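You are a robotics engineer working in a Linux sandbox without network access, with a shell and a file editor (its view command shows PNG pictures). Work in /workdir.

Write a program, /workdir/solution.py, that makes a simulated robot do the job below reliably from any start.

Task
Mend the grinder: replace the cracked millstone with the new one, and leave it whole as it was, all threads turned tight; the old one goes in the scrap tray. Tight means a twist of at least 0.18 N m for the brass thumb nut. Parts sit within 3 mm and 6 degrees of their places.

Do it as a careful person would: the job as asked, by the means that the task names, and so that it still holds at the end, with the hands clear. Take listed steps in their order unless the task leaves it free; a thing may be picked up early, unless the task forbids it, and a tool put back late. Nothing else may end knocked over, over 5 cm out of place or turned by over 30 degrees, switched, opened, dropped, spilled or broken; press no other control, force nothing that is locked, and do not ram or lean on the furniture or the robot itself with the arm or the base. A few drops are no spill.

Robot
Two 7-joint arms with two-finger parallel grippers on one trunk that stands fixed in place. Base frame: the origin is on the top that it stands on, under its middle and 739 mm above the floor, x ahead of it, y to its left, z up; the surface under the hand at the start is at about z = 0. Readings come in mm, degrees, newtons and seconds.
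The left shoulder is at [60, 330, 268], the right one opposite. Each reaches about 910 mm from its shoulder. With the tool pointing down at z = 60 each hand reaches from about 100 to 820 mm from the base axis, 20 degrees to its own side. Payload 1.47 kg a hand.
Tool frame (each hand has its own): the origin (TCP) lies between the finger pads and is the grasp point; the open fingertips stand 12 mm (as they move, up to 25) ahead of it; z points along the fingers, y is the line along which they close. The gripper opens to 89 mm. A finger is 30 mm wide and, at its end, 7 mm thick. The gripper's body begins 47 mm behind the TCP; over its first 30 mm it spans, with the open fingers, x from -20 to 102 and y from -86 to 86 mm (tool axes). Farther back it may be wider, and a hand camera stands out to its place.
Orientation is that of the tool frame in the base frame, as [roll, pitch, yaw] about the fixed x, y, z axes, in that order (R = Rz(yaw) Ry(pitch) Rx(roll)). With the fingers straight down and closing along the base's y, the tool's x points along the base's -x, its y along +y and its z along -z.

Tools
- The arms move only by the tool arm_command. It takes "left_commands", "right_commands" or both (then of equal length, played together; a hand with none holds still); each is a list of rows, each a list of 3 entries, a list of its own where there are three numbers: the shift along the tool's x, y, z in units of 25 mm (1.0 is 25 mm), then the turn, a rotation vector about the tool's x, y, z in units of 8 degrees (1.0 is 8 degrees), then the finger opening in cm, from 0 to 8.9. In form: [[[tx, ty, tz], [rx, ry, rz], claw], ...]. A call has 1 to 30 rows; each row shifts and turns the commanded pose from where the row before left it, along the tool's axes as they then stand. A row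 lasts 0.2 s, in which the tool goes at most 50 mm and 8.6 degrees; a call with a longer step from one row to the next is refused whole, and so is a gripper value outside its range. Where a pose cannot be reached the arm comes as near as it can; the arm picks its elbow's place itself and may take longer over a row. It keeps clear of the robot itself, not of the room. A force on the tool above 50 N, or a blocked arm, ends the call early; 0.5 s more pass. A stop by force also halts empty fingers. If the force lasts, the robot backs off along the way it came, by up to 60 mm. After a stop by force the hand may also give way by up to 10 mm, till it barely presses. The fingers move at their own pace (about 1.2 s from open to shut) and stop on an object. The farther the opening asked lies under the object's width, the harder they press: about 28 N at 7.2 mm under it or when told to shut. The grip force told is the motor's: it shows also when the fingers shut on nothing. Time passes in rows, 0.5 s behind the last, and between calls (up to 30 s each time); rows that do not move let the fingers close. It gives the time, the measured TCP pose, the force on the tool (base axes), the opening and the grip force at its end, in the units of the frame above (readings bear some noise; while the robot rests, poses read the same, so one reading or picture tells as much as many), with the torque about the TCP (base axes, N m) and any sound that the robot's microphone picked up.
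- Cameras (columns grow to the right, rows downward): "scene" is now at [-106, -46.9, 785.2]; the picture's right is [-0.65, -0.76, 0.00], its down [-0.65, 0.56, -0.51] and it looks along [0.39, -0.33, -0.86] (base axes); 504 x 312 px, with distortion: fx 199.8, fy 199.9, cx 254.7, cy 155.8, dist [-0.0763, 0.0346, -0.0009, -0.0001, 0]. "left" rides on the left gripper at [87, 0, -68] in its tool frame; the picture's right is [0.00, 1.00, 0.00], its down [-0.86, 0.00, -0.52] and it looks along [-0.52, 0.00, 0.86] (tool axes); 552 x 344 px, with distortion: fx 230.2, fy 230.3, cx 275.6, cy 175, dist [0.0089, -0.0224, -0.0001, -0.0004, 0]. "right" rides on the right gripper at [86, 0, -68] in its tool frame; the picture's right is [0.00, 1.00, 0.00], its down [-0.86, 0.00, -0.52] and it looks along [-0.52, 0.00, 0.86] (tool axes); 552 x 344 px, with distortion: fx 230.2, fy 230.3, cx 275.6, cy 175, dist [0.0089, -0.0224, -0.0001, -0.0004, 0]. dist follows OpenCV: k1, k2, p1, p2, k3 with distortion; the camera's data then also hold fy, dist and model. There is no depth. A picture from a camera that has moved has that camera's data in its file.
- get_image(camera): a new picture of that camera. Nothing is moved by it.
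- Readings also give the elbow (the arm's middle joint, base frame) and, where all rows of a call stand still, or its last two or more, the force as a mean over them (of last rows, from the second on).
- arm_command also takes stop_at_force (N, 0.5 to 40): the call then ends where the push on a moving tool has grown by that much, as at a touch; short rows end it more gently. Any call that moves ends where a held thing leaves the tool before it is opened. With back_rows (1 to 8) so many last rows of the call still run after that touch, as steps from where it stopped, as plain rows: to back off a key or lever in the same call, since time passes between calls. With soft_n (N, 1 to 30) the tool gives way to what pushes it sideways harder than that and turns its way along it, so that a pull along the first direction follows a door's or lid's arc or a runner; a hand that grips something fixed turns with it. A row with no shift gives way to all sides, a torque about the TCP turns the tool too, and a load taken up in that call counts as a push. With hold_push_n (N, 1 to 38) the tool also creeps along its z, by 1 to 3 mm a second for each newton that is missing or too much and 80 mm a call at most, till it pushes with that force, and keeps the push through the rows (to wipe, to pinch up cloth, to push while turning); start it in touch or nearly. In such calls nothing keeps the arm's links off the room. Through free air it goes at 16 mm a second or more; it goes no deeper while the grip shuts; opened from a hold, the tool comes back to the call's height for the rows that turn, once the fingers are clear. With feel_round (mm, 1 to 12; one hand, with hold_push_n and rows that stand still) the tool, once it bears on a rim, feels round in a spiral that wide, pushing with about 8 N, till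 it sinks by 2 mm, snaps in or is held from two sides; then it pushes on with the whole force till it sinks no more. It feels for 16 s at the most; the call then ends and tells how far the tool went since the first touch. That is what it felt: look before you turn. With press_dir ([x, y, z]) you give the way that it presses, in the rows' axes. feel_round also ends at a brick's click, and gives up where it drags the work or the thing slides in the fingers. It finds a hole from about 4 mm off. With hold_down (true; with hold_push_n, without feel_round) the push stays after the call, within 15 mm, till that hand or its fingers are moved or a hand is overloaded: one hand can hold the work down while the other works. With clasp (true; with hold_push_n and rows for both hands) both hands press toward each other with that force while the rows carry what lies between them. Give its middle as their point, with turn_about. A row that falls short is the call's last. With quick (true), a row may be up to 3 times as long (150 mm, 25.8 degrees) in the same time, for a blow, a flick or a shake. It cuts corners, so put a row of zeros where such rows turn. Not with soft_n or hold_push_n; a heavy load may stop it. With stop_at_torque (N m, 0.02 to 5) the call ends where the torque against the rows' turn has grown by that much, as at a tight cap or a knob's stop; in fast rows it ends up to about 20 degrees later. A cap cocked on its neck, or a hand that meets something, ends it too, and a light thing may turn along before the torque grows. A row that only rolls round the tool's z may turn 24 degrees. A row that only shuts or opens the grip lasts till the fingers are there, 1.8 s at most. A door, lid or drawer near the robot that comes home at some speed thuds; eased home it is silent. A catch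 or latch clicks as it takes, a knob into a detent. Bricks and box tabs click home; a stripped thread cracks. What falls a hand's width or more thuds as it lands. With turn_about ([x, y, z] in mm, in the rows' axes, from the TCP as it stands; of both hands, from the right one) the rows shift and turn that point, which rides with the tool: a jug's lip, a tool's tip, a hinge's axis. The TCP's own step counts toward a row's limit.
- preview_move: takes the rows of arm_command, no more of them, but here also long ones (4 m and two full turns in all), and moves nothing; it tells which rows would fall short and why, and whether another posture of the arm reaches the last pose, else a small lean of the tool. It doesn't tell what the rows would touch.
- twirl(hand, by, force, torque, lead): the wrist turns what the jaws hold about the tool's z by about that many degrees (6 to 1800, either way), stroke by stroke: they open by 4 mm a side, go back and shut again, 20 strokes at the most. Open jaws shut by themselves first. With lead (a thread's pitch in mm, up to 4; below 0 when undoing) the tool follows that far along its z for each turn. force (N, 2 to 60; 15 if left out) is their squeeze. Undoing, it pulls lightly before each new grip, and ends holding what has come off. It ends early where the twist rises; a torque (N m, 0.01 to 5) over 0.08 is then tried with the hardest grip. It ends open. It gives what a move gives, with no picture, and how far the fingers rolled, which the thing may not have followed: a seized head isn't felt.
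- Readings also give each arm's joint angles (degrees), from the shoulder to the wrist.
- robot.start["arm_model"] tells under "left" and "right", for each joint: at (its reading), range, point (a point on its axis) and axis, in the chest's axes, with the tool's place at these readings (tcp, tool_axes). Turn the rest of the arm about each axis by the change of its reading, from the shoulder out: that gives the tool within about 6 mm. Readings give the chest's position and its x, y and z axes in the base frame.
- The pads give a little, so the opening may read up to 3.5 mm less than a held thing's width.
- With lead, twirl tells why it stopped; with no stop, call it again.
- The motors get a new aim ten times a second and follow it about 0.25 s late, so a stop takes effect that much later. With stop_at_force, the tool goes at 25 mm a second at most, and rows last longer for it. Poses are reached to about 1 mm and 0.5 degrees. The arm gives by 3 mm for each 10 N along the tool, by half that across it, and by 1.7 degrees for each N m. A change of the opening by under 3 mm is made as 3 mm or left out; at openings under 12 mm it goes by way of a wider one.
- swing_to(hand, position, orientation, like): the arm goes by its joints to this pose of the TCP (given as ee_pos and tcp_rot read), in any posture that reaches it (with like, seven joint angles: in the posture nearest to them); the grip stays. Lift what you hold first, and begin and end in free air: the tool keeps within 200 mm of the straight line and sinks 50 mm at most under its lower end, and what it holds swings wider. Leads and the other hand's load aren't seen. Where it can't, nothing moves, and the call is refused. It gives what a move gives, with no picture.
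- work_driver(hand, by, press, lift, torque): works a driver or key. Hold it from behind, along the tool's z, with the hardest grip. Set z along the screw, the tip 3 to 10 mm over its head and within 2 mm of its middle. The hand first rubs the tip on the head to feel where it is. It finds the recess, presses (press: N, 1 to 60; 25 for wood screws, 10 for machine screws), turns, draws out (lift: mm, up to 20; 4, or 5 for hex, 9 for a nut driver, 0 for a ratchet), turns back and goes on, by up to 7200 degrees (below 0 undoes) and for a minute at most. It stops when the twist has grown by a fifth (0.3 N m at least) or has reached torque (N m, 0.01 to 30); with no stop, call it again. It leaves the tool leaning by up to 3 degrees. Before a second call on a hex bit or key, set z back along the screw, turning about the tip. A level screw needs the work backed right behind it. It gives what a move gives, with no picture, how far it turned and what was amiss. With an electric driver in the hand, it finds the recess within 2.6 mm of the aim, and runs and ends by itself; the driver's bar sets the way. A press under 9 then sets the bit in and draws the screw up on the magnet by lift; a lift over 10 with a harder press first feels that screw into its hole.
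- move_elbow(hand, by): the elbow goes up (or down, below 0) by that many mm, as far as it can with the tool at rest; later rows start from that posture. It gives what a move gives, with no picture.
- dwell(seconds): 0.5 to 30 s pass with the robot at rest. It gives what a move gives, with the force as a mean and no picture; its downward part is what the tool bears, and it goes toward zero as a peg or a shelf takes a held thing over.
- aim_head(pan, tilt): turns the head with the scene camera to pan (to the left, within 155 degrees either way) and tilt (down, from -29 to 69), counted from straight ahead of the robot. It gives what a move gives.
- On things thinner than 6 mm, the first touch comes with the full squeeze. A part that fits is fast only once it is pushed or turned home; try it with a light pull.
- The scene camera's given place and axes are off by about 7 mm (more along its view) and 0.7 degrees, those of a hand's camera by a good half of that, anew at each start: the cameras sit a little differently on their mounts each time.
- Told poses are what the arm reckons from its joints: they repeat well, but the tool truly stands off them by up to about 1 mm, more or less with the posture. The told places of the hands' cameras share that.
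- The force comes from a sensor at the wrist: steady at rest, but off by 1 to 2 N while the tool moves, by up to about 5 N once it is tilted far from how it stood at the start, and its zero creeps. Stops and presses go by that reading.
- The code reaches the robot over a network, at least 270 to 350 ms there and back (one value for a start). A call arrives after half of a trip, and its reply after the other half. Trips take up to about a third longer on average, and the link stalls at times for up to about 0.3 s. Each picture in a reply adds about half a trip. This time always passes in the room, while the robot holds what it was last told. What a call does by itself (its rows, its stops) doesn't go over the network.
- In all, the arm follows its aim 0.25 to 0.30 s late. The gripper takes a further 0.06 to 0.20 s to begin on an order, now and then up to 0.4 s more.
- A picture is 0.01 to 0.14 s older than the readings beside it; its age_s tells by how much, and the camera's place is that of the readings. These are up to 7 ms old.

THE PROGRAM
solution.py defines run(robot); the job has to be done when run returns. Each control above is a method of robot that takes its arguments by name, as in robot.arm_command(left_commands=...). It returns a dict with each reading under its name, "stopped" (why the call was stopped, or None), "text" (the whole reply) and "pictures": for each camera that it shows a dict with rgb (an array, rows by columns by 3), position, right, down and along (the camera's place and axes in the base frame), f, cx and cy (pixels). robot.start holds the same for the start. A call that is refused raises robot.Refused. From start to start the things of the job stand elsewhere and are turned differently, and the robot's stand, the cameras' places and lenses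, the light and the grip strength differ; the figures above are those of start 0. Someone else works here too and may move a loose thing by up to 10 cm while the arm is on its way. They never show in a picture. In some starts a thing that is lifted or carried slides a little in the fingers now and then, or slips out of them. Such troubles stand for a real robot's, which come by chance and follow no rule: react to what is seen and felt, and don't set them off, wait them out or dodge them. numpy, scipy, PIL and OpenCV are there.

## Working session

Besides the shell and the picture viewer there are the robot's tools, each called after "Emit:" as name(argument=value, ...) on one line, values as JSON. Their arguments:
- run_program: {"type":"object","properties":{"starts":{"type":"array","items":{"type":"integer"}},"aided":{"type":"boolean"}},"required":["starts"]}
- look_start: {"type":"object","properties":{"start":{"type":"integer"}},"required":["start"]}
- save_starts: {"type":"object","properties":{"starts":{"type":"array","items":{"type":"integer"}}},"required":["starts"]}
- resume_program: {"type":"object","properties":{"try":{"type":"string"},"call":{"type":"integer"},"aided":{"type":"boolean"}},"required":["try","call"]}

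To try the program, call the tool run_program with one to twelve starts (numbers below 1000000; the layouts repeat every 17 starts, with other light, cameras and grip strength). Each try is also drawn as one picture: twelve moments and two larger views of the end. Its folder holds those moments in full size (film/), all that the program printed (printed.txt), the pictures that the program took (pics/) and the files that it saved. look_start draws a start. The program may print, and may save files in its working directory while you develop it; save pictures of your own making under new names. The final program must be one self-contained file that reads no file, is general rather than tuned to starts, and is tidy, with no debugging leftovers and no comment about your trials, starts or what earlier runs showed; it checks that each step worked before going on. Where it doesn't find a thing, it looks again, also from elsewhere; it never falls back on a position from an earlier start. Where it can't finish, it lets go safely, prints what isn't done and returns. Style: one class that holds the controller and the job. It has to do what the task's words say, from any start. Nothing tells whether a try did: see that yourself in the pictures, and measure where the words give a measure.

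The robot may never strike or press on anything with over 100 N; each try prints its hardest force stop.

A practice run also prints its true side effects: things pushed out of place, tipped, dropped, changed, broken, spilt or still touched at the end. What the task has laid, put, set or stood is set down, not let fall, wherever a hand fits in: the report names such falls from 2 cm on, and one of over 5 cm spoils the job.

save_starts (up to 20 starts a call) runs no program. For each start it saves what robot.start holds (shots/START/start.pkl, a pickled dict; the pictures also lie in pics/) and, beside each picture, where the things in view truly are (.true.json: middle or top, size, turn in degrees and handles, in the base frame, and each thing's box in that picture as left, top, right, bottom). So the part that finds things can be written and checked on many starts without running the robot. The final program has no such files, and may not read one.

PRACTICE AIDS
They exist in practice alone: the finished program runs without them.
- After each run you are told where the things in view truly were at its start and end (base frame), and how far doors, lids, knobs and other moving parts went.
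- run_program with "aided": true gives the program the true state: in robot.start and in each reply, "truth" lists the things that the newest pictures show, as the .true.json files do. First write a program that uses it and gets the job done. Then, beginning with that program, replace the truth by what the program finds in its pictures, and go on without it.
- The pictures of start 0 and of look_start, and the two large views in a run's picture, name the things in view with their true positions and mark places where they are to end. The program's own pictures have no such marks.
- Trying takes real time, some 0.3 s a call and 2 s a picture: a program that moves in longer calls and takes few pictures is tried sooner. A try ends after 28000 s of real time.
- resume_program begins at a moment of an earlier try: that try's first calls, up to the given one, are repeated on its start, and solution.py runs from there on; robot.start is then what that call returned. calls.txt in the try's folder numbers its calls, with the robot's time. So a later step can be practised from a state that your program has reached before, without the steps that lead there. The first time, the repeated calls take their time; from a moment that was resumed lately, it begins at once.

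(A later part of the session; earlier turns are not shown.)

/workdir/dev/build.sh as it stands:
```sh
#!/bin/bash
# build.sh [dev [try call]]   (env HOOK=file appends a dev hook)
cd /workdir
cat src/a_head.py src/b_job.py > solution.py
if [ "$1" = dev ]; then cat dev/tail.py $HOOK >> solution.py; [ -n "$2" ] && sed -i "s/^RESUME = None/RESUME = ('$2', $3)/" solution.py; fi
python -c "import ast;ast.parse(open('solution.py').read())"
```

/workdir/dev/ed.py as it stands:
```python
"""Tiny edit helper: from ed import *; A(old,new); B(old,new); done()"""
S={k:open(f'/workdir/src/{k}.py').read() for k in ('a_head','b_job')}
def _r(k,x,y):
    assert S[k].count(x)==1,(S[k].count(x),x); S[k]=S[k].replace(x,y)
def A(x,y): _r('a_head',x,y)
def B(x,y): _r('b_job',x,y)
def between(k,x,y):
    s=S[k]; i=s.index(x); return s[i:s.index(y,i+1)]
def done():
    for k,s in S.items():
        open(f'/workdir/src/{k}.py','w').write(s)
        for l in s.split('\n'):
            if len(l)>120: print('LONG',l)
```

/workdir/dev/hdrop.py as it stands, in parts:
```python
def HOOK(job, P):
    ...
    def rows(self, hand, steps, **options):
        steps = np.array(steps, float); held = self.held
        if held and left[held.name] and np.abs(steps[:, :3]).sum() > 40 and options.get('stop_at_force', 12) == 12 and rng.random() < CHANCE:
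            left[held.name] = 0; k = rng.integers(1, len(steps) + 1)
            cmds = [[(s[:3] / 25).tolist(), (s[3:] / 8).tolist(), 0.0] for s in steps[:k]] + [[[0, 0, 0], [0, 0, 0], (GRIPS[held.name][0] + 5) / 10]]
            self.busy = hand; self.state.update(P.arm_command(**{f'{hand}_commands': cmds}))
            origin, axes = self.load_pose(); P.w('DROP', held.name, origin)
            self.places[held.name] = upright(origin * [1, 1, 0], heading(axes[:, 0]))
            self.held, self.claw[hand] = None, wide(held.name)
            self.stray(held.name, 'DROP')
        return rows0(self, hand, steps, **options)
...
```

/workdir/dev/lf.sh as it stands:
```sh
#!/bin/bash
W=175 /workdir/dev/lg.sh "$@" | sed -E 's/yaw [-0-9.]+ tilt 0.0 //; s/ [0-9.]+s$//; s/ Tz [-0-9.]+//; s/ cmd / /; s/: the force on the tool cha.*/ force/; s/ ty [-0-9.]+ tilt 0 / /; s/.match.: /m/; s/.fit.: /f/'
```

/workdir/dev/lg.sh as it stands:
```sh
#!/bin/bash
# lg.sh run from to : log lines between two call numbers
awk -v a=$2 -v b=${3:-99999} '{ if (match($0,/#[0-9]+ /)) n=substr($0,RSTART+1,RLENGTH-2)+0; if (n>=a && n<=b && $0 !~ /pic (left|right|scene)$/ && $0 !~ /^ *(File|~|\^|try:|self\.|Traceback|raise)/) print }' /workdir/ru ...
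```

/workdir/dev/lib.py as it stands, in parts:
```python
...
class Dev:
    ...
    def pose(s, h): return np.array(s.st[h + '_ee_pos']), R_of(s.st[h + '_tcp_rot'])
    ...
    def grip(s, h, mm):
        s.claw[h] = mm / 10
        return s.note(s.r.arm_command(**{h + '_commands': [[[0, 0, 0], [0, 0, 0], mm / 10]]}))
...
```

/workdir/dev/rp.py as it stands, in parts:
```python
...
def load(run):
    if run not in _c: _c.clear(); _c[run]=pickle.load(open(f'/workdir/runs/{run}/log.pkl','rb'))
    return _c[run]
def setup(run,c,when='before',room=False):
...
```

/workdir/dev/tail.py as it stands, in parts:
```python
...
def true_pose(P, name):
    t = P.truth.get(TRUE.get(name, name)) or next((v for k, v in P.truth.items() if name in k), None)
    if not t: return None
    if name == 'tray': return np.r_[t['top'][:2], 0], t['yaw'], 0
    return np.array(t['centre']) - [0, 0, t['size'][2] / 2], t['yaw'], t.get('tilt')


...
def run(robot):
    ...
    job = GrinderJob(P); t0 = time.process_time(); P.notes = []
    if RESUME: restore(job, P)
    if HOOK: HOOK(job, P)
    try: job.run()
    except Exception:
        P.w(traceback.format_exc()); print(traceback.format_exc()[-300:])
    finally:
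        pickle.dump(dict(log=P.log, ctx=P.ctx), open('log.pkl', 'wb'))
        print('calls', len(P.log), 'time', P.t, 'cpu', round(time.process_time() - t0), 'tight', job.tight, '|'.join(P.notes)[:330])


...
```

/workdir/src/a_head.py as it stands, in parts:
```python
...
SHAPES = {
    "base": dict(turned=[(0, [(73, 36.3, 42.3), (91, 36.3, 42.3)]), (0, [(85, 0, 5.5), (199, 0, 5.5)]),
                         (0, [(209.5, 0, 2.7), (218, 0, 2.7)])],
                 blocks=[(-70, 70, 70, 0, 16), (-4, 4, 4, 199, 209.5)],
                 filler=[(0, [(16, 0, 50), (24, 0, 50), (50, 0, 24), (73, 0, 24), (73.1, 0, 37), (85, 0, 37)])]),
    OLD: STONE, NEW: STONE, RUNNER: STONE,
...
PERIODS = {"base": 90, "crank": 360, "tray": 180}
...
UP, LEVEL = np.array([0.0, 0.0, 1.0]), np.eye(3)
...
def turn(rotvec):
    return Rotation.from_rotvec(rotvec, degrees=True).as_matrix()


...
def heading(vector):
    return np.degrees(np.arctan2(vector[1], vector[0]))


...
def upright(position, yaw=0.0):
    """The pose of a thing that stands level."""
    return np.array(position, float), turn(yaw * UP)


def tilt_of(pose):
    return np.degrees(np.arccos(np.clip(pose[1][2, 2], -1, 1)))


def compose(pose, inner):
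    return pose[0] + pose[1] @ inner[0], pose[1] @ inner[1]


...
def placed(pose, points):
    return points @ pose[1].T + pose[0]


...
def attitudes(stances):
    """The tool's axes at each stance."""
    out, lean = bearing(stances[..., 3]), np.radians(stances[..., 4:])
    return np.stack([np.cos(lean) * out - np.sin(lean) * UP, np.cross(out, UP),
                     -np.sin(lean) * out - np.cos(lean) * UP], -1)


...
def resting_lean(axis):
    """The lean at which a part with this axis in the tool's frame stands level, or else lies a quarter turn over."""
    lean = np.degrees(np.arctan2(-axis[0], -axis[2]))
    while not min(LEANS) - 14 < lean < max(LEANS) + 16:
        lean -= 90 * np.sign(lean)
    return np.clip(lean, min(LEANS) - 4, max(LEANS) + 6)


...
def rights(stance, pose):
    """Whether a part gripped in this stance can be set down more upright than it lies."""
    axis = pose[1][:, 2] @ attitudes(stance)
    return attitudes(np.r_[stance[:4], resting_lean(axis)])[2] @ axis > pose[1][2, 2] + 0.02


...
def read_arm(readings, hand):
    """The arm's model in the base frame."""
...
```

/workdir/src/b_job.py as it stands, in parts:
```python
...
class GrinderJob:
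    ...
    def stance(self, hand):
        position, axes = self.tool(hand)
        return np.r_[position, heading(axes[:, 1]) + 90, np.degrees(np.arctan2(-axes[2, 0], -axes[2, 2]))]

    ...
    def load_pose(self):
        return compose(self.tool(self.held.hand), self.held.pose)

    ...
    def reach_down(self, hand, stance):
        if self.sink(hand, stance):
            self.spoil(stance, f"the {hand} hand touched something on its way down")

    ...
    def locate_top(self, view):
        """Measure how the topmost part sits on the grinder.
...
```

View /workdir/view/b.png

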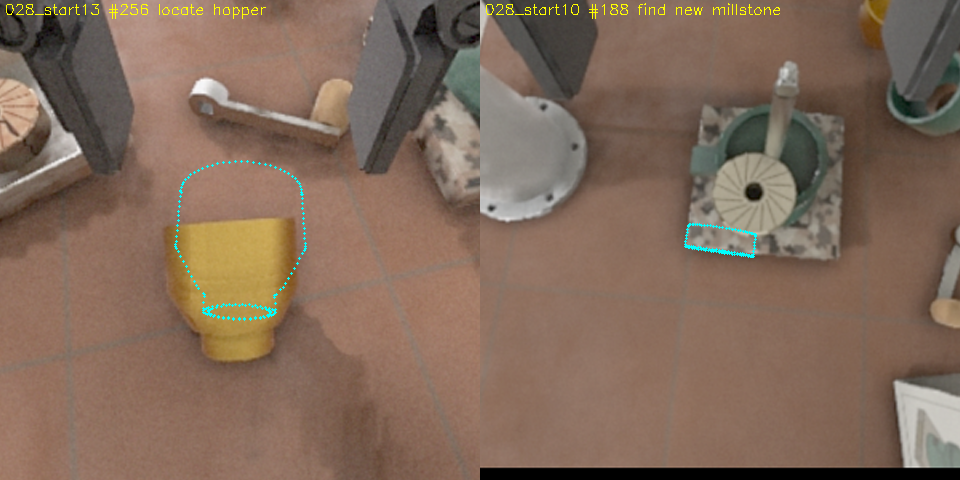

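```bash
cd /workdir && ls -l --time-style=full-iso runs/028_start*/log.pkl runs/028_start*/solution.py | awk '{print $7,$9}' | cut -c1-8,19-; dev/lf.sh 028_start1 297 345 | cut -c1-170 | grep -vE "n=1 .*op (25|26|27|38|39|4[0-9])" | head -64; echo; dev/lf.sh 028_start2 272 287 | cut -c1-190
```

```text
12:40:25 runs/028_start1/log.pkl
12:18:16 runs/028_start1/solution.py
12:30:35 runs/028_start10/log.pkl
12:18:16 runs/028_start10/solution.py
12:32:44 runs/028_start13/log.pkl
12:18:28 runs/028_start13/solution.py
12:38:22 runs/028_start2/log.pkl
12:18:16 runs/028_start2/solution.py
12:39:48 runs/028_start6/log.pkl
12:18:29 runs/028_start6/solution.py
12:39:39 runs/028_start7/log.pkl
12:18:16 runs/028_start7/solution.py
 #298 744s l n=14 saf=12 [371.7 159.7 96.5] [-29.9 -0.5 0.1] F [0.3 -0.6 -0.6] op 27.3 
> put_on nut
 #299 746s l n=8 [357. 78.6 219.3] [-3.5 -0.4 -0.3] F [0.2 -0.5 0. ] op 32.5 
 DROP nut [354.9 79.5 192.7]
 !! put_on LookupError('the nut DROP') 
> back_off 
> regain 
 > seek nut 
 #301 750s l n=5 [336.2 79.5 269.5] [-0.1 -18.9 0.2] F [-0.2 -0.6 -0.3] op 88.9 
 = find nut at [364.2 68.7 13.6] yaw -12.0 tilt 90.0 ERR [1. 4. 0.6] ty 78.0 tilt 90 {'s': 0.85}
> pick nut 
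 > choose_grip nut 
 = grip left [374. 66.6 27.3 168. 0. ] 34 18
 #303 756s l n=16 [354.5 72.4 107.6] [-89.8 -9.8 -0.1] F [0.3 -0.4 0.2] op 47.2 
 #304 760s l n=16 [375. 66.1 97.2] [167.6 -0.1 -0. ] F [0.2 -0.2 -0.2] op 47.2 
 = locate nut at [360. 66. 13.6] yaw -11.6 tilt 90.0 ERR [3.4 -0.7 0.6] ty 78.0 tilt 90 {'s': 0.82, 'f': 0.77}
 #306 766s l n=19 saf=4.0 [372. 63. 27.] [144.9 -0.1 -0.1] F [0.4 -0.5 0.2] op 47.2 
 = locate nut at [360.7 66.9 13.6] yaw -12.1 tilt 90.0 ERR [3.3 -0.4 0.6] ty 78.0 tilt 90 {'s': 0.65, 'f': 0.6}
 #308 768s l n=1 [371.9 63. 27. ] [144.5 -0.1 -0.1] F [0.2 -0.3 0.2] op 28.3 
 #309 772s l n=15 saf=12 [371.2 63.3 97.5] [144.5 -0.1 -0.1] F [0.1 -0.3 -0.5] op 28.3 
> park nut
 > set_down -176.5717934434052 nut
 #310 775s l n=10 [410.8 162.5 97.2] [-176.5 0.1 0.2] F [0.3 -0.5 -0.3] op 28.3 
 = locate_load nut at [400.9 159.4 83.5] yaw -97.1 tilt 89.9 ERR [1.8 -2.1 0.5] ty 116.0 tilt 89 {'s': 0.7, 'f': 0.69} off [8.9 -3.5 13.5] lean 0.1
 #312 778s l n=3 saf=8 [410.2 163.2 56.4] [-176.4 -0. -0.3] F [0.3 -0.6 -0.4] op 28.3 
 #313 782s l n=29 saf=2 [409.7 163.7 27. ] [-176.4 0.1 0.2] F [0.2 -0.4 0.3] op 28.3 STOP row 15 : force
 #315 787s l n=14 saf=12 [408.9 164. 96.9] [-176.5 0.1 0.2] F [0. -0.4 0.1] op 41.3 
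 = locate nut at [398.9 159.5 13.6] yaw 27.2 tilt 90.0 ERR [2. -0.2 0.6] ty 117.0 tilt 90 {'s': 0.86, 'f': 0.86}
> pick nut 
 > choose_grip nut 
 = grip left [407.8 164. 31.4 27.2 28. ] 40 21
 #317 793s l n=18 [328.5 202.2 98.9] [-74.7 13.6 0.2] F [0.2 -0.7 0.1] op 47.2 
 #318 797s l n=17 [408.8 163.1 101. ] [27.1 28. -0.4] F [0.5 -0.4 0.4] op 47.2 
 = locate nut at [399.9 160.1 13.6] yaw 28.6 tilt 90.0 ERR [-0.5 1.3 0.6] ty 117.0 tilt 90 {'s': 0.84, 'f': 0.78}
 #320 803s l n=22 saf=4.0 [410.1 163.9 31.5] [82.9 28. 0.3] F [0.1 -0.4 0.5] op 47.2 
 = locate nut at [400. 159.9 13.6] yaw 25.5 tilt 90.0 ERR [0.2 0.9 0.6] ty 117.0 tilt 90 {'s': 0.8, 'f': 0.66}
 #322 806s l n=1 [410.3 164.1 31.6] [82.9 27.9 0.3] F [0.2 -0.3 0.6] op 16.1 
 !! pick LookupError("the nut wasn't between the fingers") 
> back_off 
 #325 812s l n=14 saf=12 [410.4 163.9 100.9] [82.9 27.9 0.3] F [0.2 -0.2 0.6] op 46.9 
> regain 
 > seek nut 
 #326 815s l n=9 [398.4 140.7 270.9] [80. -18.5 -0.2] F [-0.2 -0.5 -0.1] op 88.9 
 = find nut NOT FOUND {'s': 0.8}
 #328 821s l n=15 [381.1 158.6 269.2] [-0.1 -19. -0.4] F [0. -0.8 -0.2] op 88.9 
 = find nut at [402.2 164.7 13.6] yaw -12.0 tilt 90.0 ERR [-0. 2. 0.6] ty 82.0 tilt 90 {'s': 0.84}
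> pick nut 
 > choose_grip nut 
 = grip left [412. 162.6 27.3 -12. 0. ] 30 20
 #330 825s l n=7 [414. 162.2 97. ] [-11.9 -0. -0.1] F [0. -0.7 0.3] op 47.2 
 = locate nut at [401.4 164.2 13.6] yaw -11.1 tilt 90.0 ERR [-1.1 1.5 0.6] ty 82.0 tilt 90 {'s': 0.86, 'f': 0.73}
 #332 830s l n=15 saf=4.0 [411.9 161.1 27. ] [-11.2 -0.1 0.1] F [-0.1 -0.4 0.2] op 47.2 
 = locate nut at [400.5 163.7 13.6] yaw -11.5 tilt 90.0 ERR [-1.9 0.7 0.6] ty 82.0 tilt 90 {'s': 0.84, 'f': 0.68}
 #335 836s l n=14 saf=12 [411.5 161.1 97.1] [-11.2 -0.1 0.1] F [-0.2 -0.6 -0.4] op 25.9 
> park nut
 > set_down 0.5252326813492356 nut
 #336 838s l n=5 [381.3 250. 97.3] [0.6 -0.1 0.1] F [0. -0.8 -0.2] op 25.9 
 = locate_load nut at [369.7 249.8 83.3] yaw -178.1 tilt 90.6 ERR [-1.3 0.9 0.3] ty 91.0 tilt 90 {'s': 0.73, 'f': 0.72} off [-10.4 0.3 14.2] lean -0.5
 #338 841s l n=2 saf=8 [381.5 249.5 57.9] [0.5 -0.5 0.1] F [-0.1 -0.5 -0.4] op 25.9 
 #339 845s l n=29 saf=2 [382.5 249.5 27.4] [0.5 -0.6 -0.4] F [0.1 -0.4 0.4] op 25.9 STOP row 16 : force
 #341 850s l n=15 saf=12 [381.8 249.7 97.9] [0.5 -0.5 0.1] F [0.2 -0.7 -0.1] op 40.9 
 = locate nut at [371.9 251.2 13.6] yaw 0.9 tilt 90.0 ERR [-1.1 2.3 0.6] ty 91.0 tilt 90 {'s': 0.86, 'f': 0.75}
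> pick nut 
 > choose_grip nut 

 #272 695s r n=1 [279.5 -20.8 28. ] [50. -0. 0.3] F [0.1 -1. -0.5] op 26.1 
 #273 699s r n=14 saf=12 [279.2 -20.5 96.2] [50. 0.1 -0.2] F [0.3 -0.7 -1.4] op 26.1 
> put_on nut
 #274 704s r n=19 [166.7 -158.9 289.9] [146.1 0.1 0.2] F [0.1 -0.9 -1.3] op 26.1 
 = locate_load nut at [166.6 -158.1 262. ] yaw 146.1 tilt 0.6 ERR [-0.5 -0.3 -0. ] {'s': 0.87, 'f': 0.57} off [0.5 0.1 27.7] lean -0.2
 = locate_base base at [167.5 -157.1 0.7] ERR [-0.2 -2.4 0.7] {'s': 0.78, 'f': 0.65}
 > feel_in nut
 #276 709s r n=19 saf=2 [167.6 -157. 245.7] [146. -0.3 0.2] F [0.4 -0.9 -0.5] op 26.1 STOP row 18  force
 #277 712s r n=9 hold_push_n=3 [167.8 -156.9 245.7] [-29.5 0.2 0.2] F [0.6 -1.5 3.1] op 26.1 
 #278 715s r n=10 saf=4 [167.5 -157.5 250.5] [-29.2 0.2 0.2] F [-0.2 -1.2 -1.4] op 26.1 
 !! put_on LookupError("the nut's thread didn't take") 
> back_off nut
 #279 716s r n=3 saf=12 [167.6 -157.5 261.2] [-29.2 0.2 -0.3] F [0.3 -0.9 -1.2] op 26.1 
> put_on nut
 #280 720s r n=16 [167.5 -157.9 275.8] [58.7 0.2 -0.1] F [0.4 -0.8 -1.2] op 26.1 
 #281 724s r n=15 [167.8 -157. 290.3] [146.2 -0.2 0.1] F [-0.2 -0.9 -1.3] op 26.1 
 = locate_load nut at [167.7 -156.2 262.1] yaw 146.2 tilt 0.8 ERR [-0.1 -1.1 -0.9] {'s': 0.87, 'f': 0.59} off [0.5 0.1 27.7] lean -0.3
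 = locate_base base at [167.1 -157.5 1.3] ERR [-0.1 -1.9 1.3] {'s': 0.75, 'f': 0.72}
 > feel_in nut
 #283 729s r n=19 saf=2 [167. -158.3 244.8] [146. -0.2 0.2] F [-0.3 -1. -0.8] op 26.1 STOP row 17  force
 #284 732s r n=9 hold_push_n=3 [166.1 -157.8 244.1] [-29.3 0.3 -0.2] F [-4.4 -0.8 2.7] op 26.1 
 #285 733s r n=10 saf=4 [166.1 -157.8 244.1] [-29.1 0.3 -0.2] F [-0.7 -1.1 -0.2] op 26.1 STOP row 3 : force
 #286 735s r n=1 [167.1 -158.3 244.2] [-29. 0.3 -0.2] F [-0.1 -0.9 -0.6] op 41.1 
 #287 738s r n=10 saf=12 [167.3 -158.1 289.1] [-29.1 0.4 0.3] F [0. -1. -0.4] op 47.1 
```

```bash
cd /workdir && PYTHONPATH=dev python - <<'EOF'
from ed import *
A(between('a_head','def rights(stance, pose):','def read_arm('),'''def rights(stance, pose):
    """Whether a part gripped in this stance can be set down level, or else a quarter turn nearer to that."""
    axis = pose[1][:, 2] @ attitudes(stance)
    return attitudes(np.r_[stance[:4], resting_lean(axis)])[2] @ axis > min(pose[1][2, 2] + 0.9, 0.993)


def settled(pose, floor):
    """How a part comes to rest on the floor when it is let go: a slight tilt doesn't last."""
    return upright(np.r_[pose[0][:2], floor], heading(pose[1][:, 0])) if pose[1][2, 2] > 0.98 else pose


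def carried(name, stance, before, after):
    """The stance that goes with a part after it has shifted on the table, and its bar or lying axis has turned."""
    old, new = (axes[:, 0 if name == "crank" else 2] for _, axes in (before, after))
    twist = (heading(new) - heading(old)) * (abs(old[2]) < 0.99)
    return np.r_[(after[0] + turn(twist * UP) @ (stance[:3] - before[0]))[:2], stance[2:] + [0, twist, 0]]


''')
B('''guesses, yaw = [pose], heading(pose[1][:, 0]) if name in PERIODS else heading(pose[1][:, 1]) - 90''','''guesses, yaw = [pose], heading(pose[1][:, 0])''')
B('''stance = carried(stance, planned, self''','''stance = carried(name, stance, planned, self''')
B('''self.reach_down(hand, carried(grip.stance, planned, pose))''','''self.reach_down(hand, carried(name, grip.stance, planned, pose))''')
B('''stance = carried(grip.stance, planned, pose)''','''stance = carried(name, grip.stance, planned, pose)''')
B('''                pose = compose((stance[:3], attitudes(stance)), self.held.pose)
''','''                pose = settled(compose((stance[:3], attitudes(stance)), self.held.pose), 0)
''')
B('''        origin, axes = self.load_pose()
        self.places[name] = upright(np.r_[origin[:2], point[2]], heading(axes[:, 0]))
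        if axes[2, 2] < 0.98 or not self.held.seen:
            self.places[name] = origin, axes
            self.unsure.add(name)
''','''        self.places[name] = settled(self.load_pose(), point[2])
        if tilt_of(self.places[name]) > 1 or not self.held.seen:
            self.unsure.add(name)
''')
done()
EOF
cat > dev/z5.py <<'EOF'
exec(open('/workdir/dev/rp.py').read().split("if __name__")[0])
import glob,os
E=[]
for run in sorted(glob.glob('/workdir/runs/02[2-8]*')):
    run=os.path.basename(run)
    try: C=load(run)['ctx']
    except Exception: continue
    for a,c in zip(C,C[1:]):
        if a['fn']=='locate_load' and a['what']=='nut' and c['fn']=='locate_base' and c['call']==a['call'] and not(run=='024_start30' and c['call']>300):
            j,v,r=setup(run,c,'after'); v.load=SHAPES['nut'],compose(v.tool,j.held.pose); F=turn(j.stance(j.worker)[3]*UP); tb=true_pose(r,'base')[0]; tn=true_pose(r,'nut')[0]
            b=j.places['base'][0].copy()
            try: p=j.locate_top(v)
            except LookupError: print('lost',run,c['call']); continue
            hub=placed(p,np.array([0,0,11.7])); en=((a['result'][0]-tn)@F)[:2]
            E.append(np.r_[en,((b-tb)@F)[:2]-en,((hub-tb)@F)[:2]-en])
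E=np.array(E); print(len(E)); print('mean',E.mean(0),'sd',E.std(0),'max',np.abs(E).max(0)); print(np.sort(np.hypot(*E[:,2:4].T))); print(np.sort(np.hypot(*E[:,4:].T)))
EOF
python dev/z5.py
```

```text
19
mean [ 0.4 -0.2 -0.2 -0.  -0.4 -0. ] sd [1.1 0.7 0.8 1.1 0.8 0.7] max [3.5 1.8 1.4 2.1 2.2 1.5]
[0.1 0.2 0.6 0.7 0.8 0.9 0.9 0.9 1.  1.2 1.3 1.6 1.6 1.7 1.7 2.  2.1 2.2 2.2]
[0.2 0.3 0.4 0.5 0.6 0.6 0.6 0.8 0.8 0.9 0.9 1.1 1.1 1.1 1.3 1.3 1.6 2.3 2.6]
```

```bash
cd /workdir && sed -i "s/rng.random() < CHANCE:/rng.random() < (CHANCE if options else 0.6):/; s/^SEED, DROPS, CHANCE = .*/SEED, DROPS, CHANCE = 1, 4, 0.08/" dev/hdrop.py && sed -i "s/'|'.join(P.notes)\[:330\]/'|'.join(P.notes).replace('the ', '').replace(\" isn't where it was\", '?').replace(' millstone', '')[:260]/" dev/tail.py && HOOK=dev/hdrop.py dev/build.sh dev && tail -3 solution.py
```

```text
        return rows0(self, hand, steps, **options)
    GrinderJob.rows = rows
SEED, DROPS, CHANCE = 1, 4, 0.08
```

Emit:
run_program(starts=[0,3,4,5,8,9,11,12,14,15], aided=true)

```text
start 0: the program ran to its end; ended at 947 s after 368 calls; force stops 0; side effects: none; picture: runs/029_start0/film.png
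truly, at the start (base frame, mm): new millstone middle [309.0, -299.0, 9.0], turned 163.0 degrees; grey runner stone middle [202.0, -194.0, 112.0], turned -45.0 degrees; stone cover middle [202.0, -194.0, 116.0], turned -45.0 degrees; grinder hopper middle [202.0, -194.0, 163.0], turned -45.0 degrees; grinder crank middle [228.0, -221.0, 219.0], turned -45.0 degrees; brass thumb nut middle [202.0, -194.0, 219.0], turned -45.0 degrees; scrap top [393.0, -468.0, 4.0], turned 135.0 degrees
truly, at the end (base frame, mm): new millstone middle [202.0, -197.0, 94.0], turned -142.0 degrees; stone cover middle [201.0, -197.0, 116.0], turned 38.0 degrees; grinder hopper middle [201.0, -197.0, 163.0], turned -41.0 degrees; grinder crank middle [229.0, -223.0, 219.0], turned -45.0 degrees; brass thumb nut middle [202.0, -197.0, 219.0], turned 122.0 degrees; cracked millstone middle [392.0, -467.0, 13.0], turned -109.0 degrees; scrap top [393.0, -468.0, 4.0], turned 135.0 degrees
calls 369 time 946.9 cpu 48 tight True #99 crank DROP|#124 cover DROP|#225 crank?|#272 nut's thread didn't take|#276 nut has shifted in fingers

start 3: the program ran to its end; ended at 783 s after 304 calls; force stops 0; side effects: none; picture: runs/029_start3/film.png
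truly, at the start (base frame, mm): new millstone middle [375.0, -282.0, 9.0], turned -149.0 degrees; grey runner stone middle [201.0, -194.0, 112.0], turned -45.0 degrees; stone cover middle [201.0, -194.0, 116.0], turned -45.0 degrees; grinder hopper middle [201.0, -194.0, 163.0], turned -45.0 degrees; grinder crank middle [228.0, -221.0, 219.0], turned -45.0 degrees; brass thumb nut middle [201.0, -194.0, 219.0], turned -45.0 degrees; scrap top [254.0, -442.0, 4.0], turned 174.0 degrees; scrap tray middle [254.0, -442.0, 11.0], turned 174.0 degrees; grinder leaflet middle [525.0, -161.0, 133.0], turned -44.0 degrees
truly, at the end (base frame, mm): new millstone middle [202.0, -195.0, 94.0], turned -27.0 degrees; stone cover middle [203.0, -194.0, 116.0], turned -44.0 degrees; grinder hopper middle [203.0, -194.0, 163.0], turned -47.0 degrees; grinder crank middle [276.0, -127.0, 21.0], turned -124.0 degrees; brass thumb nut middle [273.0, 22.0, 8.0], turned 25.0 degrees; cracked millstone middle [252.0, -441.0, 13.0], turned -119.0 degrees; scrap top [254.0, -442.0, 4.0], turned 174.0 degrees
Stopped, as the crank lies where no hand has room to take it. Not done: the crank isn't on the grinder; the nut isn't on the grinder.
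calls 305 time 782.6 cpu 66 tight False #84 nut slipped out of fingers|#100 nut DROP|#110 crank DROP|#163 cracked DROP|#261 crank lies where no hand has room to take it|#264 crank lies where no hand has room to take it|#267 crank lies where no hand has room to take it|#270 crank lies where no hand h

start 4: the program ran to its end; ended at 347 s after 144 calls; force stops 0; side effects: none; picture: runs/029_start4/film.png
truly, at the start (base frame, mm): new millstone middle [424.0, -214.0, 9.0], turned 140.0 degrees; grey runner stone middle [201.0, -124.0, 112.0], turned -45.0 degrees; stone cover middle [201.0, -124.0, 116.0], turned -45.0 degrees; grinder hopper middle [201.0, -124.0, 163.0], turned -45.0 degrees; grinder crank middle [228.0, -150.0, 219.0], turned -45.0 degrees; brass thumb nut middle [201.0, -124.0, 219.0], turned -45.0 degrees; scrap top [302.0, -368.0, 4.0], turned -38.0 degrees; grinder leaflet middle [623.0, -106.0, 133.0], turned -51.0 degrees; scrap tray middle [302.0, -368.0, 11.0], turned -38.0 degrees; grinder base middle [201.0, -124.0, 109.0], turned -45.0 degrees
truly, at the end (base frame, mm): new millstone middle [424.0, -214.0, 9.0], turned 140.0 degrees; stone cover middle [202.0, -124.0, 116.0], turned -45.0 degrees; grinder hopper middle [202.0, -124.0, 163.0], turned -45.0 degrees; grinder crank middle [484.0, -71.0, 42.0], turned -137.0 degrees; brass thumb nut middle [280.0, 40.0, 8.0], turned -8.0 degrees; scrap top [302.0, -368.0, 4.0], turned -38.0 degrees
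Stopped, as the crank is nowhere to be seen. Not done: the new millstone isn't on the grinder; the crank isn't on the grinder; the nut isn't on the grinder; the cracked millstone isn't in the tray.
calls 145 time 346.7 cpu 51 tight False #98 crank DROP|#101 crank isn't in its seat|#142 crank is nowhere to be seen

start 5: the program ran to its end; ended at 1009 s after 401 calls; force stops 0; side effects: none; picture: runs/029_start5/film.png
truly, at the start (base frame, mm): new millstone middle [128.0, -238.0, 9.0], turned -30.0 degrees; grey runner stone middle [201.0, -124.0, 112.0], turned -45.0 degrees; stone cover middle [201.0, -124.0, 116.0], turned -45.0 degrees; grinder hopper middle [201.0, -124.0, 163.0], turned -45.0 degrees; grinder crank middle [228.0, -150.0, 219.0], turned -45.0 degrees; brass thumb nut middle [201.0, -124.0, 219.0], turned -45.0 degrees; scrap top [407.0, -432.0, 4.0], turned -53.0 degrees; scrap tray middle [407.0, -432.0, 11.0], turned -53.0 degrees; grinder base middle [201.0, -124.0, 109.0], turned -45.0 degrees
truly, at the end (base frame, mm): 
calls 402 time 1009.2 cpu 56 tight True #98 crank DROP|#122 cover slipped out of fingers|#152 runner stone DROP|#182 cracked DROP|#199 tray has been moved|#213 new?|#287 crank?

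start 8: the program ran to its end; ended at 946 s after 365 calls; force stops 0; side effects: pm hopper was dropped, not set down; pm crank was dropped, not set down; pm nut was dropped, not set down; picture: runs/029_start8/film.png
truly, at the start (base frame, mm): new millstone middle [424.0, 77.0, 9.0], turned 84.0 degrees; grey runner stone middle [265.0, 131.0, 112.0], turned 45.0 degrees; stone cover middle [265.0, 131.0, 116.0], turned 45.0 degrees; grinder hopper middle [265.0, 131.0, 163.0], turned 45.0 degrees; grinder crank middle [292.0, 157.0, 219.0], turned 45.0 degrees; brass thumb nut middle [265.0, 131.0, 219.0], turned 45.0 degrees; scrap top [528.0, 283.0, 4.0], turned 66.0 degrees; grinder leaflet middle [350.0, 543.0, 133.0], turned 60.0 degrees; grinder base middle [265.0, 131.0, 109.0], turned 45.0 degrees
truly, at the end (base frame, mm): stone cover middle [266.0, 130.0, 116.0], turned 43.0 degrees; grinder hopper middle [266.0, 129.0, 163.0], turned 148.0 degrees; grinder crank middle [293.0, 158.0, 216.0], turned 45.0 degrees; brass thumb nut middle [26.0, 73.0, 8.0], turned 8.0 degrees; cracked millstone middle [527.0, 283.0, 13.0], turned 80.0 degrees; scrap top [528.0, 283.0, 4.0], turned 66.0 degrees; grinder base middle [265.0, 131.0, 109.0], turned 45.0 degrees
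Stopped, as the left hand didn't get where it should: there is no free way. Not done: the nut isn't on the grinder.
calls 366 time 945.5 cpu 85 tight False #85 nut DROP|#88 nut isn't in its seat|#117 crank DROP|#128 hopper DROP|#279 hopper doesn't go into its seat|#328 right hand touched something on its way down|#335 left hand touched something on its way down|#341 left hand touched something on its way down|#34

start 9: the program ran to its end; ended at 1305 s after 497 calls; force stops 0; side effects: pm nut was dropped, not set down; pm hopper was dropped, not set down; pm runner was dropped, not set down; picture: runs/029_start9/film.png
truly, at the start (base frame, mm): new millstone middle [300.0, -195.0, 9.0], turned 137.0 degrees; grey runner stone middle [201.0, -124.0, 112.0], turned -45.0 degrees; stone cover middle [201.0, -124.0, 116.0], turned -45.0 degrees; grinder hopper middle [201.0, -124.0, 163.0], turned -45.0 degrees; grinder crank middle [228.0, -150.0, 219.0], turned -45.0 degrees; brass thumb nut middle [201.0, -124.0, 219.0], turned -45.0 degrees; scrap top [363.0, -355.0, 4.0], turned -147.0 degrees; grinder base middle [201.0, -124.0, 109.0], turned -45.0 degrees; grinder leaflet middle [576.0, -202.0, 133.0], turned -32.0 degrees
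truly, at the end (base frame, mm): new millstone middle [203.0, -122.0, 94.0], turned -161.0 degrees; grey runner stone middle [201.0, -122.0, 112.0], turned 42.0 degrees; stone cover middle [202.0, -122.0, 116.0], turned -45.0 degrees; grinder hopper middle [202.0, -121.0, 163.0], turned 168.0 degrees; grinder crank middle [228.0, -149.0, 219.0], turned -45.0 degrees; brass thumb nut middle [202.0, -123.0, 219.0], turned -85.0 degrees; cracked millstone middle [362.0, -354.0, 13.0], turned -111.0 degrees; scrap top [363.0, -355.0, 4.0], turned -147.0 degrees
calls 498 time 1305.1 cpu 81 tight True #85 nut DROP|#137 runner stone DROP|#271 hopper DROP|#284 right hand touched something on its way down|#289 right hand touched something on its way down|#296 right hand touched something on its way down|#301 right hand touched something on its way down|#307 ri

start 11: the program ran to its end; ended at 940 s after 383 calls; force stops 0; side effects: none; picture: runs/029_start11/film.png
truly, at the start (base frame, mm): new millstone middle [161.0, -21.0, 9.0], turned -91.0 degrees; grey runner stone middle [205.0, 120.0, 112.0], turned -90.0 degrees; stone cover middle [205.0, 120.0, 116.0], turned -90.0 degrees; grinder hopper middle [205.0, 120.0, 163.0], turned -90.0 degrees; grinder crank middle [205.0, 82.0, 219.0], turned -90.0 degrees; brass thumb nut middle [205.0, 120.0, 219.0], turned -90.0 degrees; scrap top [281.0, -206.0, 4.0], turned -94.0 degrees; grinder leaflet middle [537.0, -118.0, 133.0], turned -99.0 degrees; scrap tray middle [281.0, -206.0, 11.0], turned -94.0 degrees
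truly, at the end (base frame, mm): grey runner stone middle [207.0, 119.0, 112.0], turned -65.0 degrees; stone cover middle [207.0, 119.0, 116.0], turned -72.0 degrees; grinder hopper middle [207.0, 119.0, 163.0], turned -71.0 degrees; grinder crank middle [207.0, 82.0, 219.0], turned -90.0 degrees; brass thumb nut middle [207.0, 120.0, 219.0], turned -107.0 degrees; cracked millstone middle [279.0, -204.0, 13.0], turned -38.0 degrees; scrap top [281.0, -206.0, 4.0], turned -94.0 degrees
calls 384 time 940.3 cpu 48 tight True #83 nut slipped out of fingers|#104 nut DROP|#108 nut isn't in its seat|#149 cover DROP|#159 runner stone DROP|#189 cracked DROP

start 12: the program ran to its end; ended at 1011 s after 370 calls; force stops 0; side effects: none; picture: runs/029_start12/film.png
truly, at the start (base frame, mm): new millstone middle [147.0, 29.0, 9.0], turned 1.0 degrees; stone cover middle [155.0, 170.0, 116.0], turned -90.0 degrees; grinder hopper middle [155.0, 170.0, 163.0], turned -90.0 degrees; grinder crank middle [155.0, 132.0, 219.0], turned -90.0 degrees; brass thumb nut middle [155.0, 170.0, 219.0], turned -90.0 degrees; scrap top [8.0, -147.0, 4.0], turned -108.0 degrees; grinder leaflet middle [515.0, -77.0, 133.0], turned -91.0 degrees; grinder base middle [155.0, 170.0, 109.0], turned -90.0 degrees
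truly, at the end (base frame, mm): stone cover middle [155.0, 170.0, 116.0], turned -71.0 degrees; grinder hopper middle [155.0, 170.0, 163.0], turned -16.0 degrees; grinder crank middle [20.0, 93.0, 10.0], turned 108.0 degrees; brass thumb nut middle [312.0, 191.0, 8.0], turned -6.0 degrees; cracked millstone middle [7.0, -147.0, 13.0], turned -33.0 degrees; scrap top [9.0, -147.0, 4.0], turned -108.0 degrees; grinder base middle [155.0, 170.0, 109.0], turned -90.0 degrees; scrap tray middle [9.0, -147.0, 11.0], turned -108.0 degrees
Stopped, as there is no free place for the crank. Not done: the crank isn't on the grinder; the nut isn't on the grinder.
calls 371 time 1010.6 cpu 893 tight False #100 crank DROP|#103 crank isn't in its seat|#115 hopper DROP|#155 cracked DROP|#159 left hand didn't get where it should: there is no free way|#169 right hand touched something on its way down|#175 cracked?|#238 runner stone DROP|#292 hopper?|#344 hopper does

start 14: the program ran to its end; ended at 649 s after 235 calls; force stops 0; side effects: none; picture: runs/029_start14/film.png
truly, at the start (base frame, mm): new millstone middle [343.0, -182.0, 9.0], turned 113.0 degrees; grey runner stone middle [201.0, -124.0, 112.0], turned -45.0 degrees; stone cover middle [201.0, -124.0, 116.0], turned -45.0 degrees; grinder hopper middle [201.0, -124.0, 163.0], turned -45.0 degrees; grinder crank middle [228.0, -150.0, 219.0], turned -45.0 degrees; brass thumb nut middle [201.0, -124.0, 219.0], turned -45.0 degrees; scrap top [422.0, -416.0, 4.0], turned -21.0 degrees
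truly, at the end (base frame, mm): new millstone middle [203.0, -123.0, 94.0], turned -141.0 degrees; grey runner stone middle [202.0, -123.0, 112.0], turned -46.0 degrees; stone cover middle [394.0, -610.0, 35.0], turned 51.0 degrees; grinder hopper middle [370.0, 190.0, 28.0], turned 33.0 degrees; grinder crank middle [203.0, 121.0, 10.0], turned 4.0 degrees; brass thumb nut middle [219.0, 70.0, 8.0], turned 0.0 degrees; cracked millstone middle [419.0, -415.0, 13.0], turned -88.0 degrees; scrap top [422.0, -416.0, 4.0], turned -21.0 degrees
Stopped, as there is no free place for the cover. Not done: the cover isn't on the grinder; the hopper isn't on the grinder; the crank isn't on the grinder; the nut isn't on the grinder.
calls 236 time 648.8 cpu 53 tight False #99 crank DROP|#153 cracked DROP|#209 cover DROP|#220 place chosen for cover isn't free|#222 place chosen for cover isn't free|#224 place chosen for cover isn't free|#226 place chosen for cover isn't free|#230 place chosen for cover isn't free|#230 there is no

start 15: the program ran to its end; ended at 994 s after 392 calls; force stops 0; side effects: none; picture: runs/029_start15/film.png
truly, at the start (base frame, mm): new millstone middle [214.0, -239.0, 9.0], turned 153.0 degrees; grey runner stone middle [166.0, -88.0, 112.0], turned -45.0 degrees; stone cover middle [166.0, -88.0, 116.0], turned -45.0 degrees; grinder hopper middle [166.0, -88.0, 163.0], turned -45.0 degrees; grinder crank middle [193.0, -115.0, 219.0], turned -45.0 degrees; brass thumb nut middle [166.0, -88.0, 219.0], turned -45.0 degrees; scrap top [392.0, -384.0, 4.0], turned -27.0 degrees; grinder base middle [166.0, -88.0, 109.0], turned -45.0 degrees
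truly, at the end (base frame, mm): new millstone middle [166.0, -88.0, 94.0], turned -68.0 degrees; stone cover middle [166.0, -88.0, 116.0], turned -37.0 degrees; grinder hopper middle [166.0, -88.0, 163.0], turned -40.0 degrees; grinder crank middle [192.0, -115.0, 219.0], turned -46.0 degrees; brass thumb nut middle [166.0, -88.0, 219.0], turned 74.0 degrees; cracked millstone middle [390.0, -382.0, 13.0], turned -129.0 degrees; scrap top [392.0, -384.0, 4.0], turned -27.0 degrees
calls 393 time 993.4 cpu 53 tight True #153 cracked DROP|#182 new DROP|#207 runner stone DROP|#266 crank DROP
```

```bash
cd /workdir; python - <<'EOF'
import cv2,numpy as np,glob
ims=[]
for s in (3,4,8,12,14,9):
    im=cv2.imread(f'/workdir/runs/029_start{s}/film.png')[600:,:640]; cv2.putText(im,str(s),(5,20),0,.7,(0,0,255),2); ims.append(im)
cv2.imwrite('/workdir/view/b.png',np.vstack([np.hstack(ims[i:i+2]) for i in (0,2,4)]))
EOF
dev/lf.sh 029_start14 207 232 | grep -v "n=1 " | cut -c1-150
```

```text
 #208 565s r n=15 saf=12 [251.7 -498.4 120.7] [-39.8 38.2 -0.1] F [-0.5 -1. -2.7] op 69.9 
> put_on cover
 #209 567s r n=3 [263.7 -484.6 138.8] [-35.4 38.1 -0.2] F [-0.8 -0.9 0. ] op 75.5 
 DROP cover [261.6 -483.8 88.4]
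 !! put_on LookupError('the cover DROP') 
> back_off 
> regain 
 > seek cover 
 #211 572s r n=11 [247.1 -470.7 271.1] [-40.4 -19.1 0.3] F [0.1 0.2 -0.8] op 88.4 
 = find cover at [236. -565. 62.] yaw 180.0 tilt 180.0 ERR [10.2 -22.8 -6. ] ty 100.0 tilt 141 {'s': 0.9}
> pick cover 
 > choose_grip cover 
 = grip right [236. -565. 41.3 306. 38. ] 40 22
 #213 580s r n=11 [237.7 -565.1 111.4] [-53.7 38.1 -0.3] F [-0.1 -0.6 0.2] op 88.4 
 = locate cover at [233.8 -562. 62. ] yaw -0.0 tilt 180.0 ERR [11.5 -19.8 -6. ] ty 100.0 tilt 141 {'s': 0.82, 'f': 0.68}
 #215 585s r n=15 saf=4.0 [234.2 -562.2 42.2] [-54.1 38. 0.2] F [-0.2 -0.9 0.3] op 88.4 
 = locate cover at [233.9 -562.5 62. ] yaw -0.0 tilt 180.0 ERR [12.1 -20. -6. ] ty 100.0 tilt 141 {'s': 0.75, 'f': 0.82}
 #218 592s r n=14 saf=12 [234.2 -561.9 112.4] [-54.2 38. 0.2] F [-0.3 -0.8 -2.7] op 69.9 
> park cover
 > set_down 18.68458011126235 cover
 #219 598s r n=24 [630.4 -431.9 107.2] [19. -52.5 0.1] F [1.4 2. -3.2] op 69.9 
 = locate_load cover at [611.7 -437.7 106.6] yaw 109.8 tilt 89.2 ERR [0.1 0.6 -0.9] ty 109.0 tilt 90 {'s': 0.87, 'f': 0.87} off [-11. -0.1 -16.4] lean
 !! set_down LookupError("the place chosen for the cover isn't free") 
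> back_off cover
> park cover
 > set_down 8.960171338812774 cover
 #221 602s r n=5 [599.2 -527.5 103.9] [8.8 -51.3 -0.1] F [1.4 1.7 -3.2] op 69.9 
 = locate_load cover at [580.2 -529.9 104.5] yaw 98.7 tilt 90.5 ERR [-0.2 -0. -0.7] ty 100.0 tilt 91 {'s': 0.89, 'f': 0.87} off [-10.8 -0.1 -16.6] lea
 !! set_down LookupError("the place chosen for the cover isn't free") 
> back_off cover
> park cover
 > set_down -38.084735246534606 cover
 #223 608s r n=13 [446.8 -631.1 104.9] [-38.1 -51.7 -0.1] F [1.1 2.2 -3.8] op 69.9 
 = locate_load cover at [431.7 -619.4 105.3] yaw 52.0 tilt 90.2 ERR [0.4 -0.2 -0.8] ty 53.0 tilt 90 {'s': 0.85, 'f': 0.85} off [-10.7 -0.1 -16.7] lean
 !! set_down LookupError("the place chosen for the cover isn't free") 
> back_off cover
> park cover
 > set_down -29.475339224846454 cover
 #225 611s r n=5 [538.5 -601. 104.6] [-29.5 -51.8 -0.1] F [1.1 2.1 -3.5] op 69.9 
 = locate_load cover at [521.9 -590.3 104.3] yaw 60.7 tilt 90.1 ERR [0.5 0.9 -0.7] ty 61.0 tilt 90 {'s': 0.86, 'f': 0.87} off [-10.7 -0.1 -16.7] lean 
 !! set_down LookupError("the place chosen for the cover isn't free") 
> back_off cover
> park cover
 > set_down -39.98133069227006 cover
 #227 623s r n=19 [516.7 -671.3 419.9] [-36.6 -51.8 -0.1] F [1.5 1.8 -3.6] op 69.9 
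 #228 628s r n=19 [384.9 -602.9 104.2] [-39.8 -51.7 0.1] F [0.8 1.5 -3.4] op 69.9 
 #229 630s move_elbow r by=200 [385.1 -602.8 104.5] [-39.8 -51.7 0.1] F [0.9 1.9 -3.8] op 69.9 
 right hand out of reach, approached as far as the arm can: row 1
 = locate_load cover at [370.3 -590.2 104.8] yaw 50.3 tilt 90.2 ERR [0.1 0.2 -0.3] ty 51.0 tilt 90 {'s': 0.87, 'f': 0.9} off [-10.7 -0.1 -16.7] lean -
 !! set_down LookupError("the place chosen for the cover isn't free") 
> back_off cover
> park cover
 !! park RuntimeError('there is no free place for the cover') 
> leave cover
 > back_off cover
 > park cover
 !! park RuntimeError('there is no free place for the cover') 
 > abandon_load cover
 #231 636s r n=25 saf=3 [385.8 -603.5 33.9] [-39.8 -51.6 0.1] F [0.8 1.6 -3.8] op 69.6 STOP row 17  force
 !! abandon_load LookupError('the cover had to be left') 
 > back_off 
```

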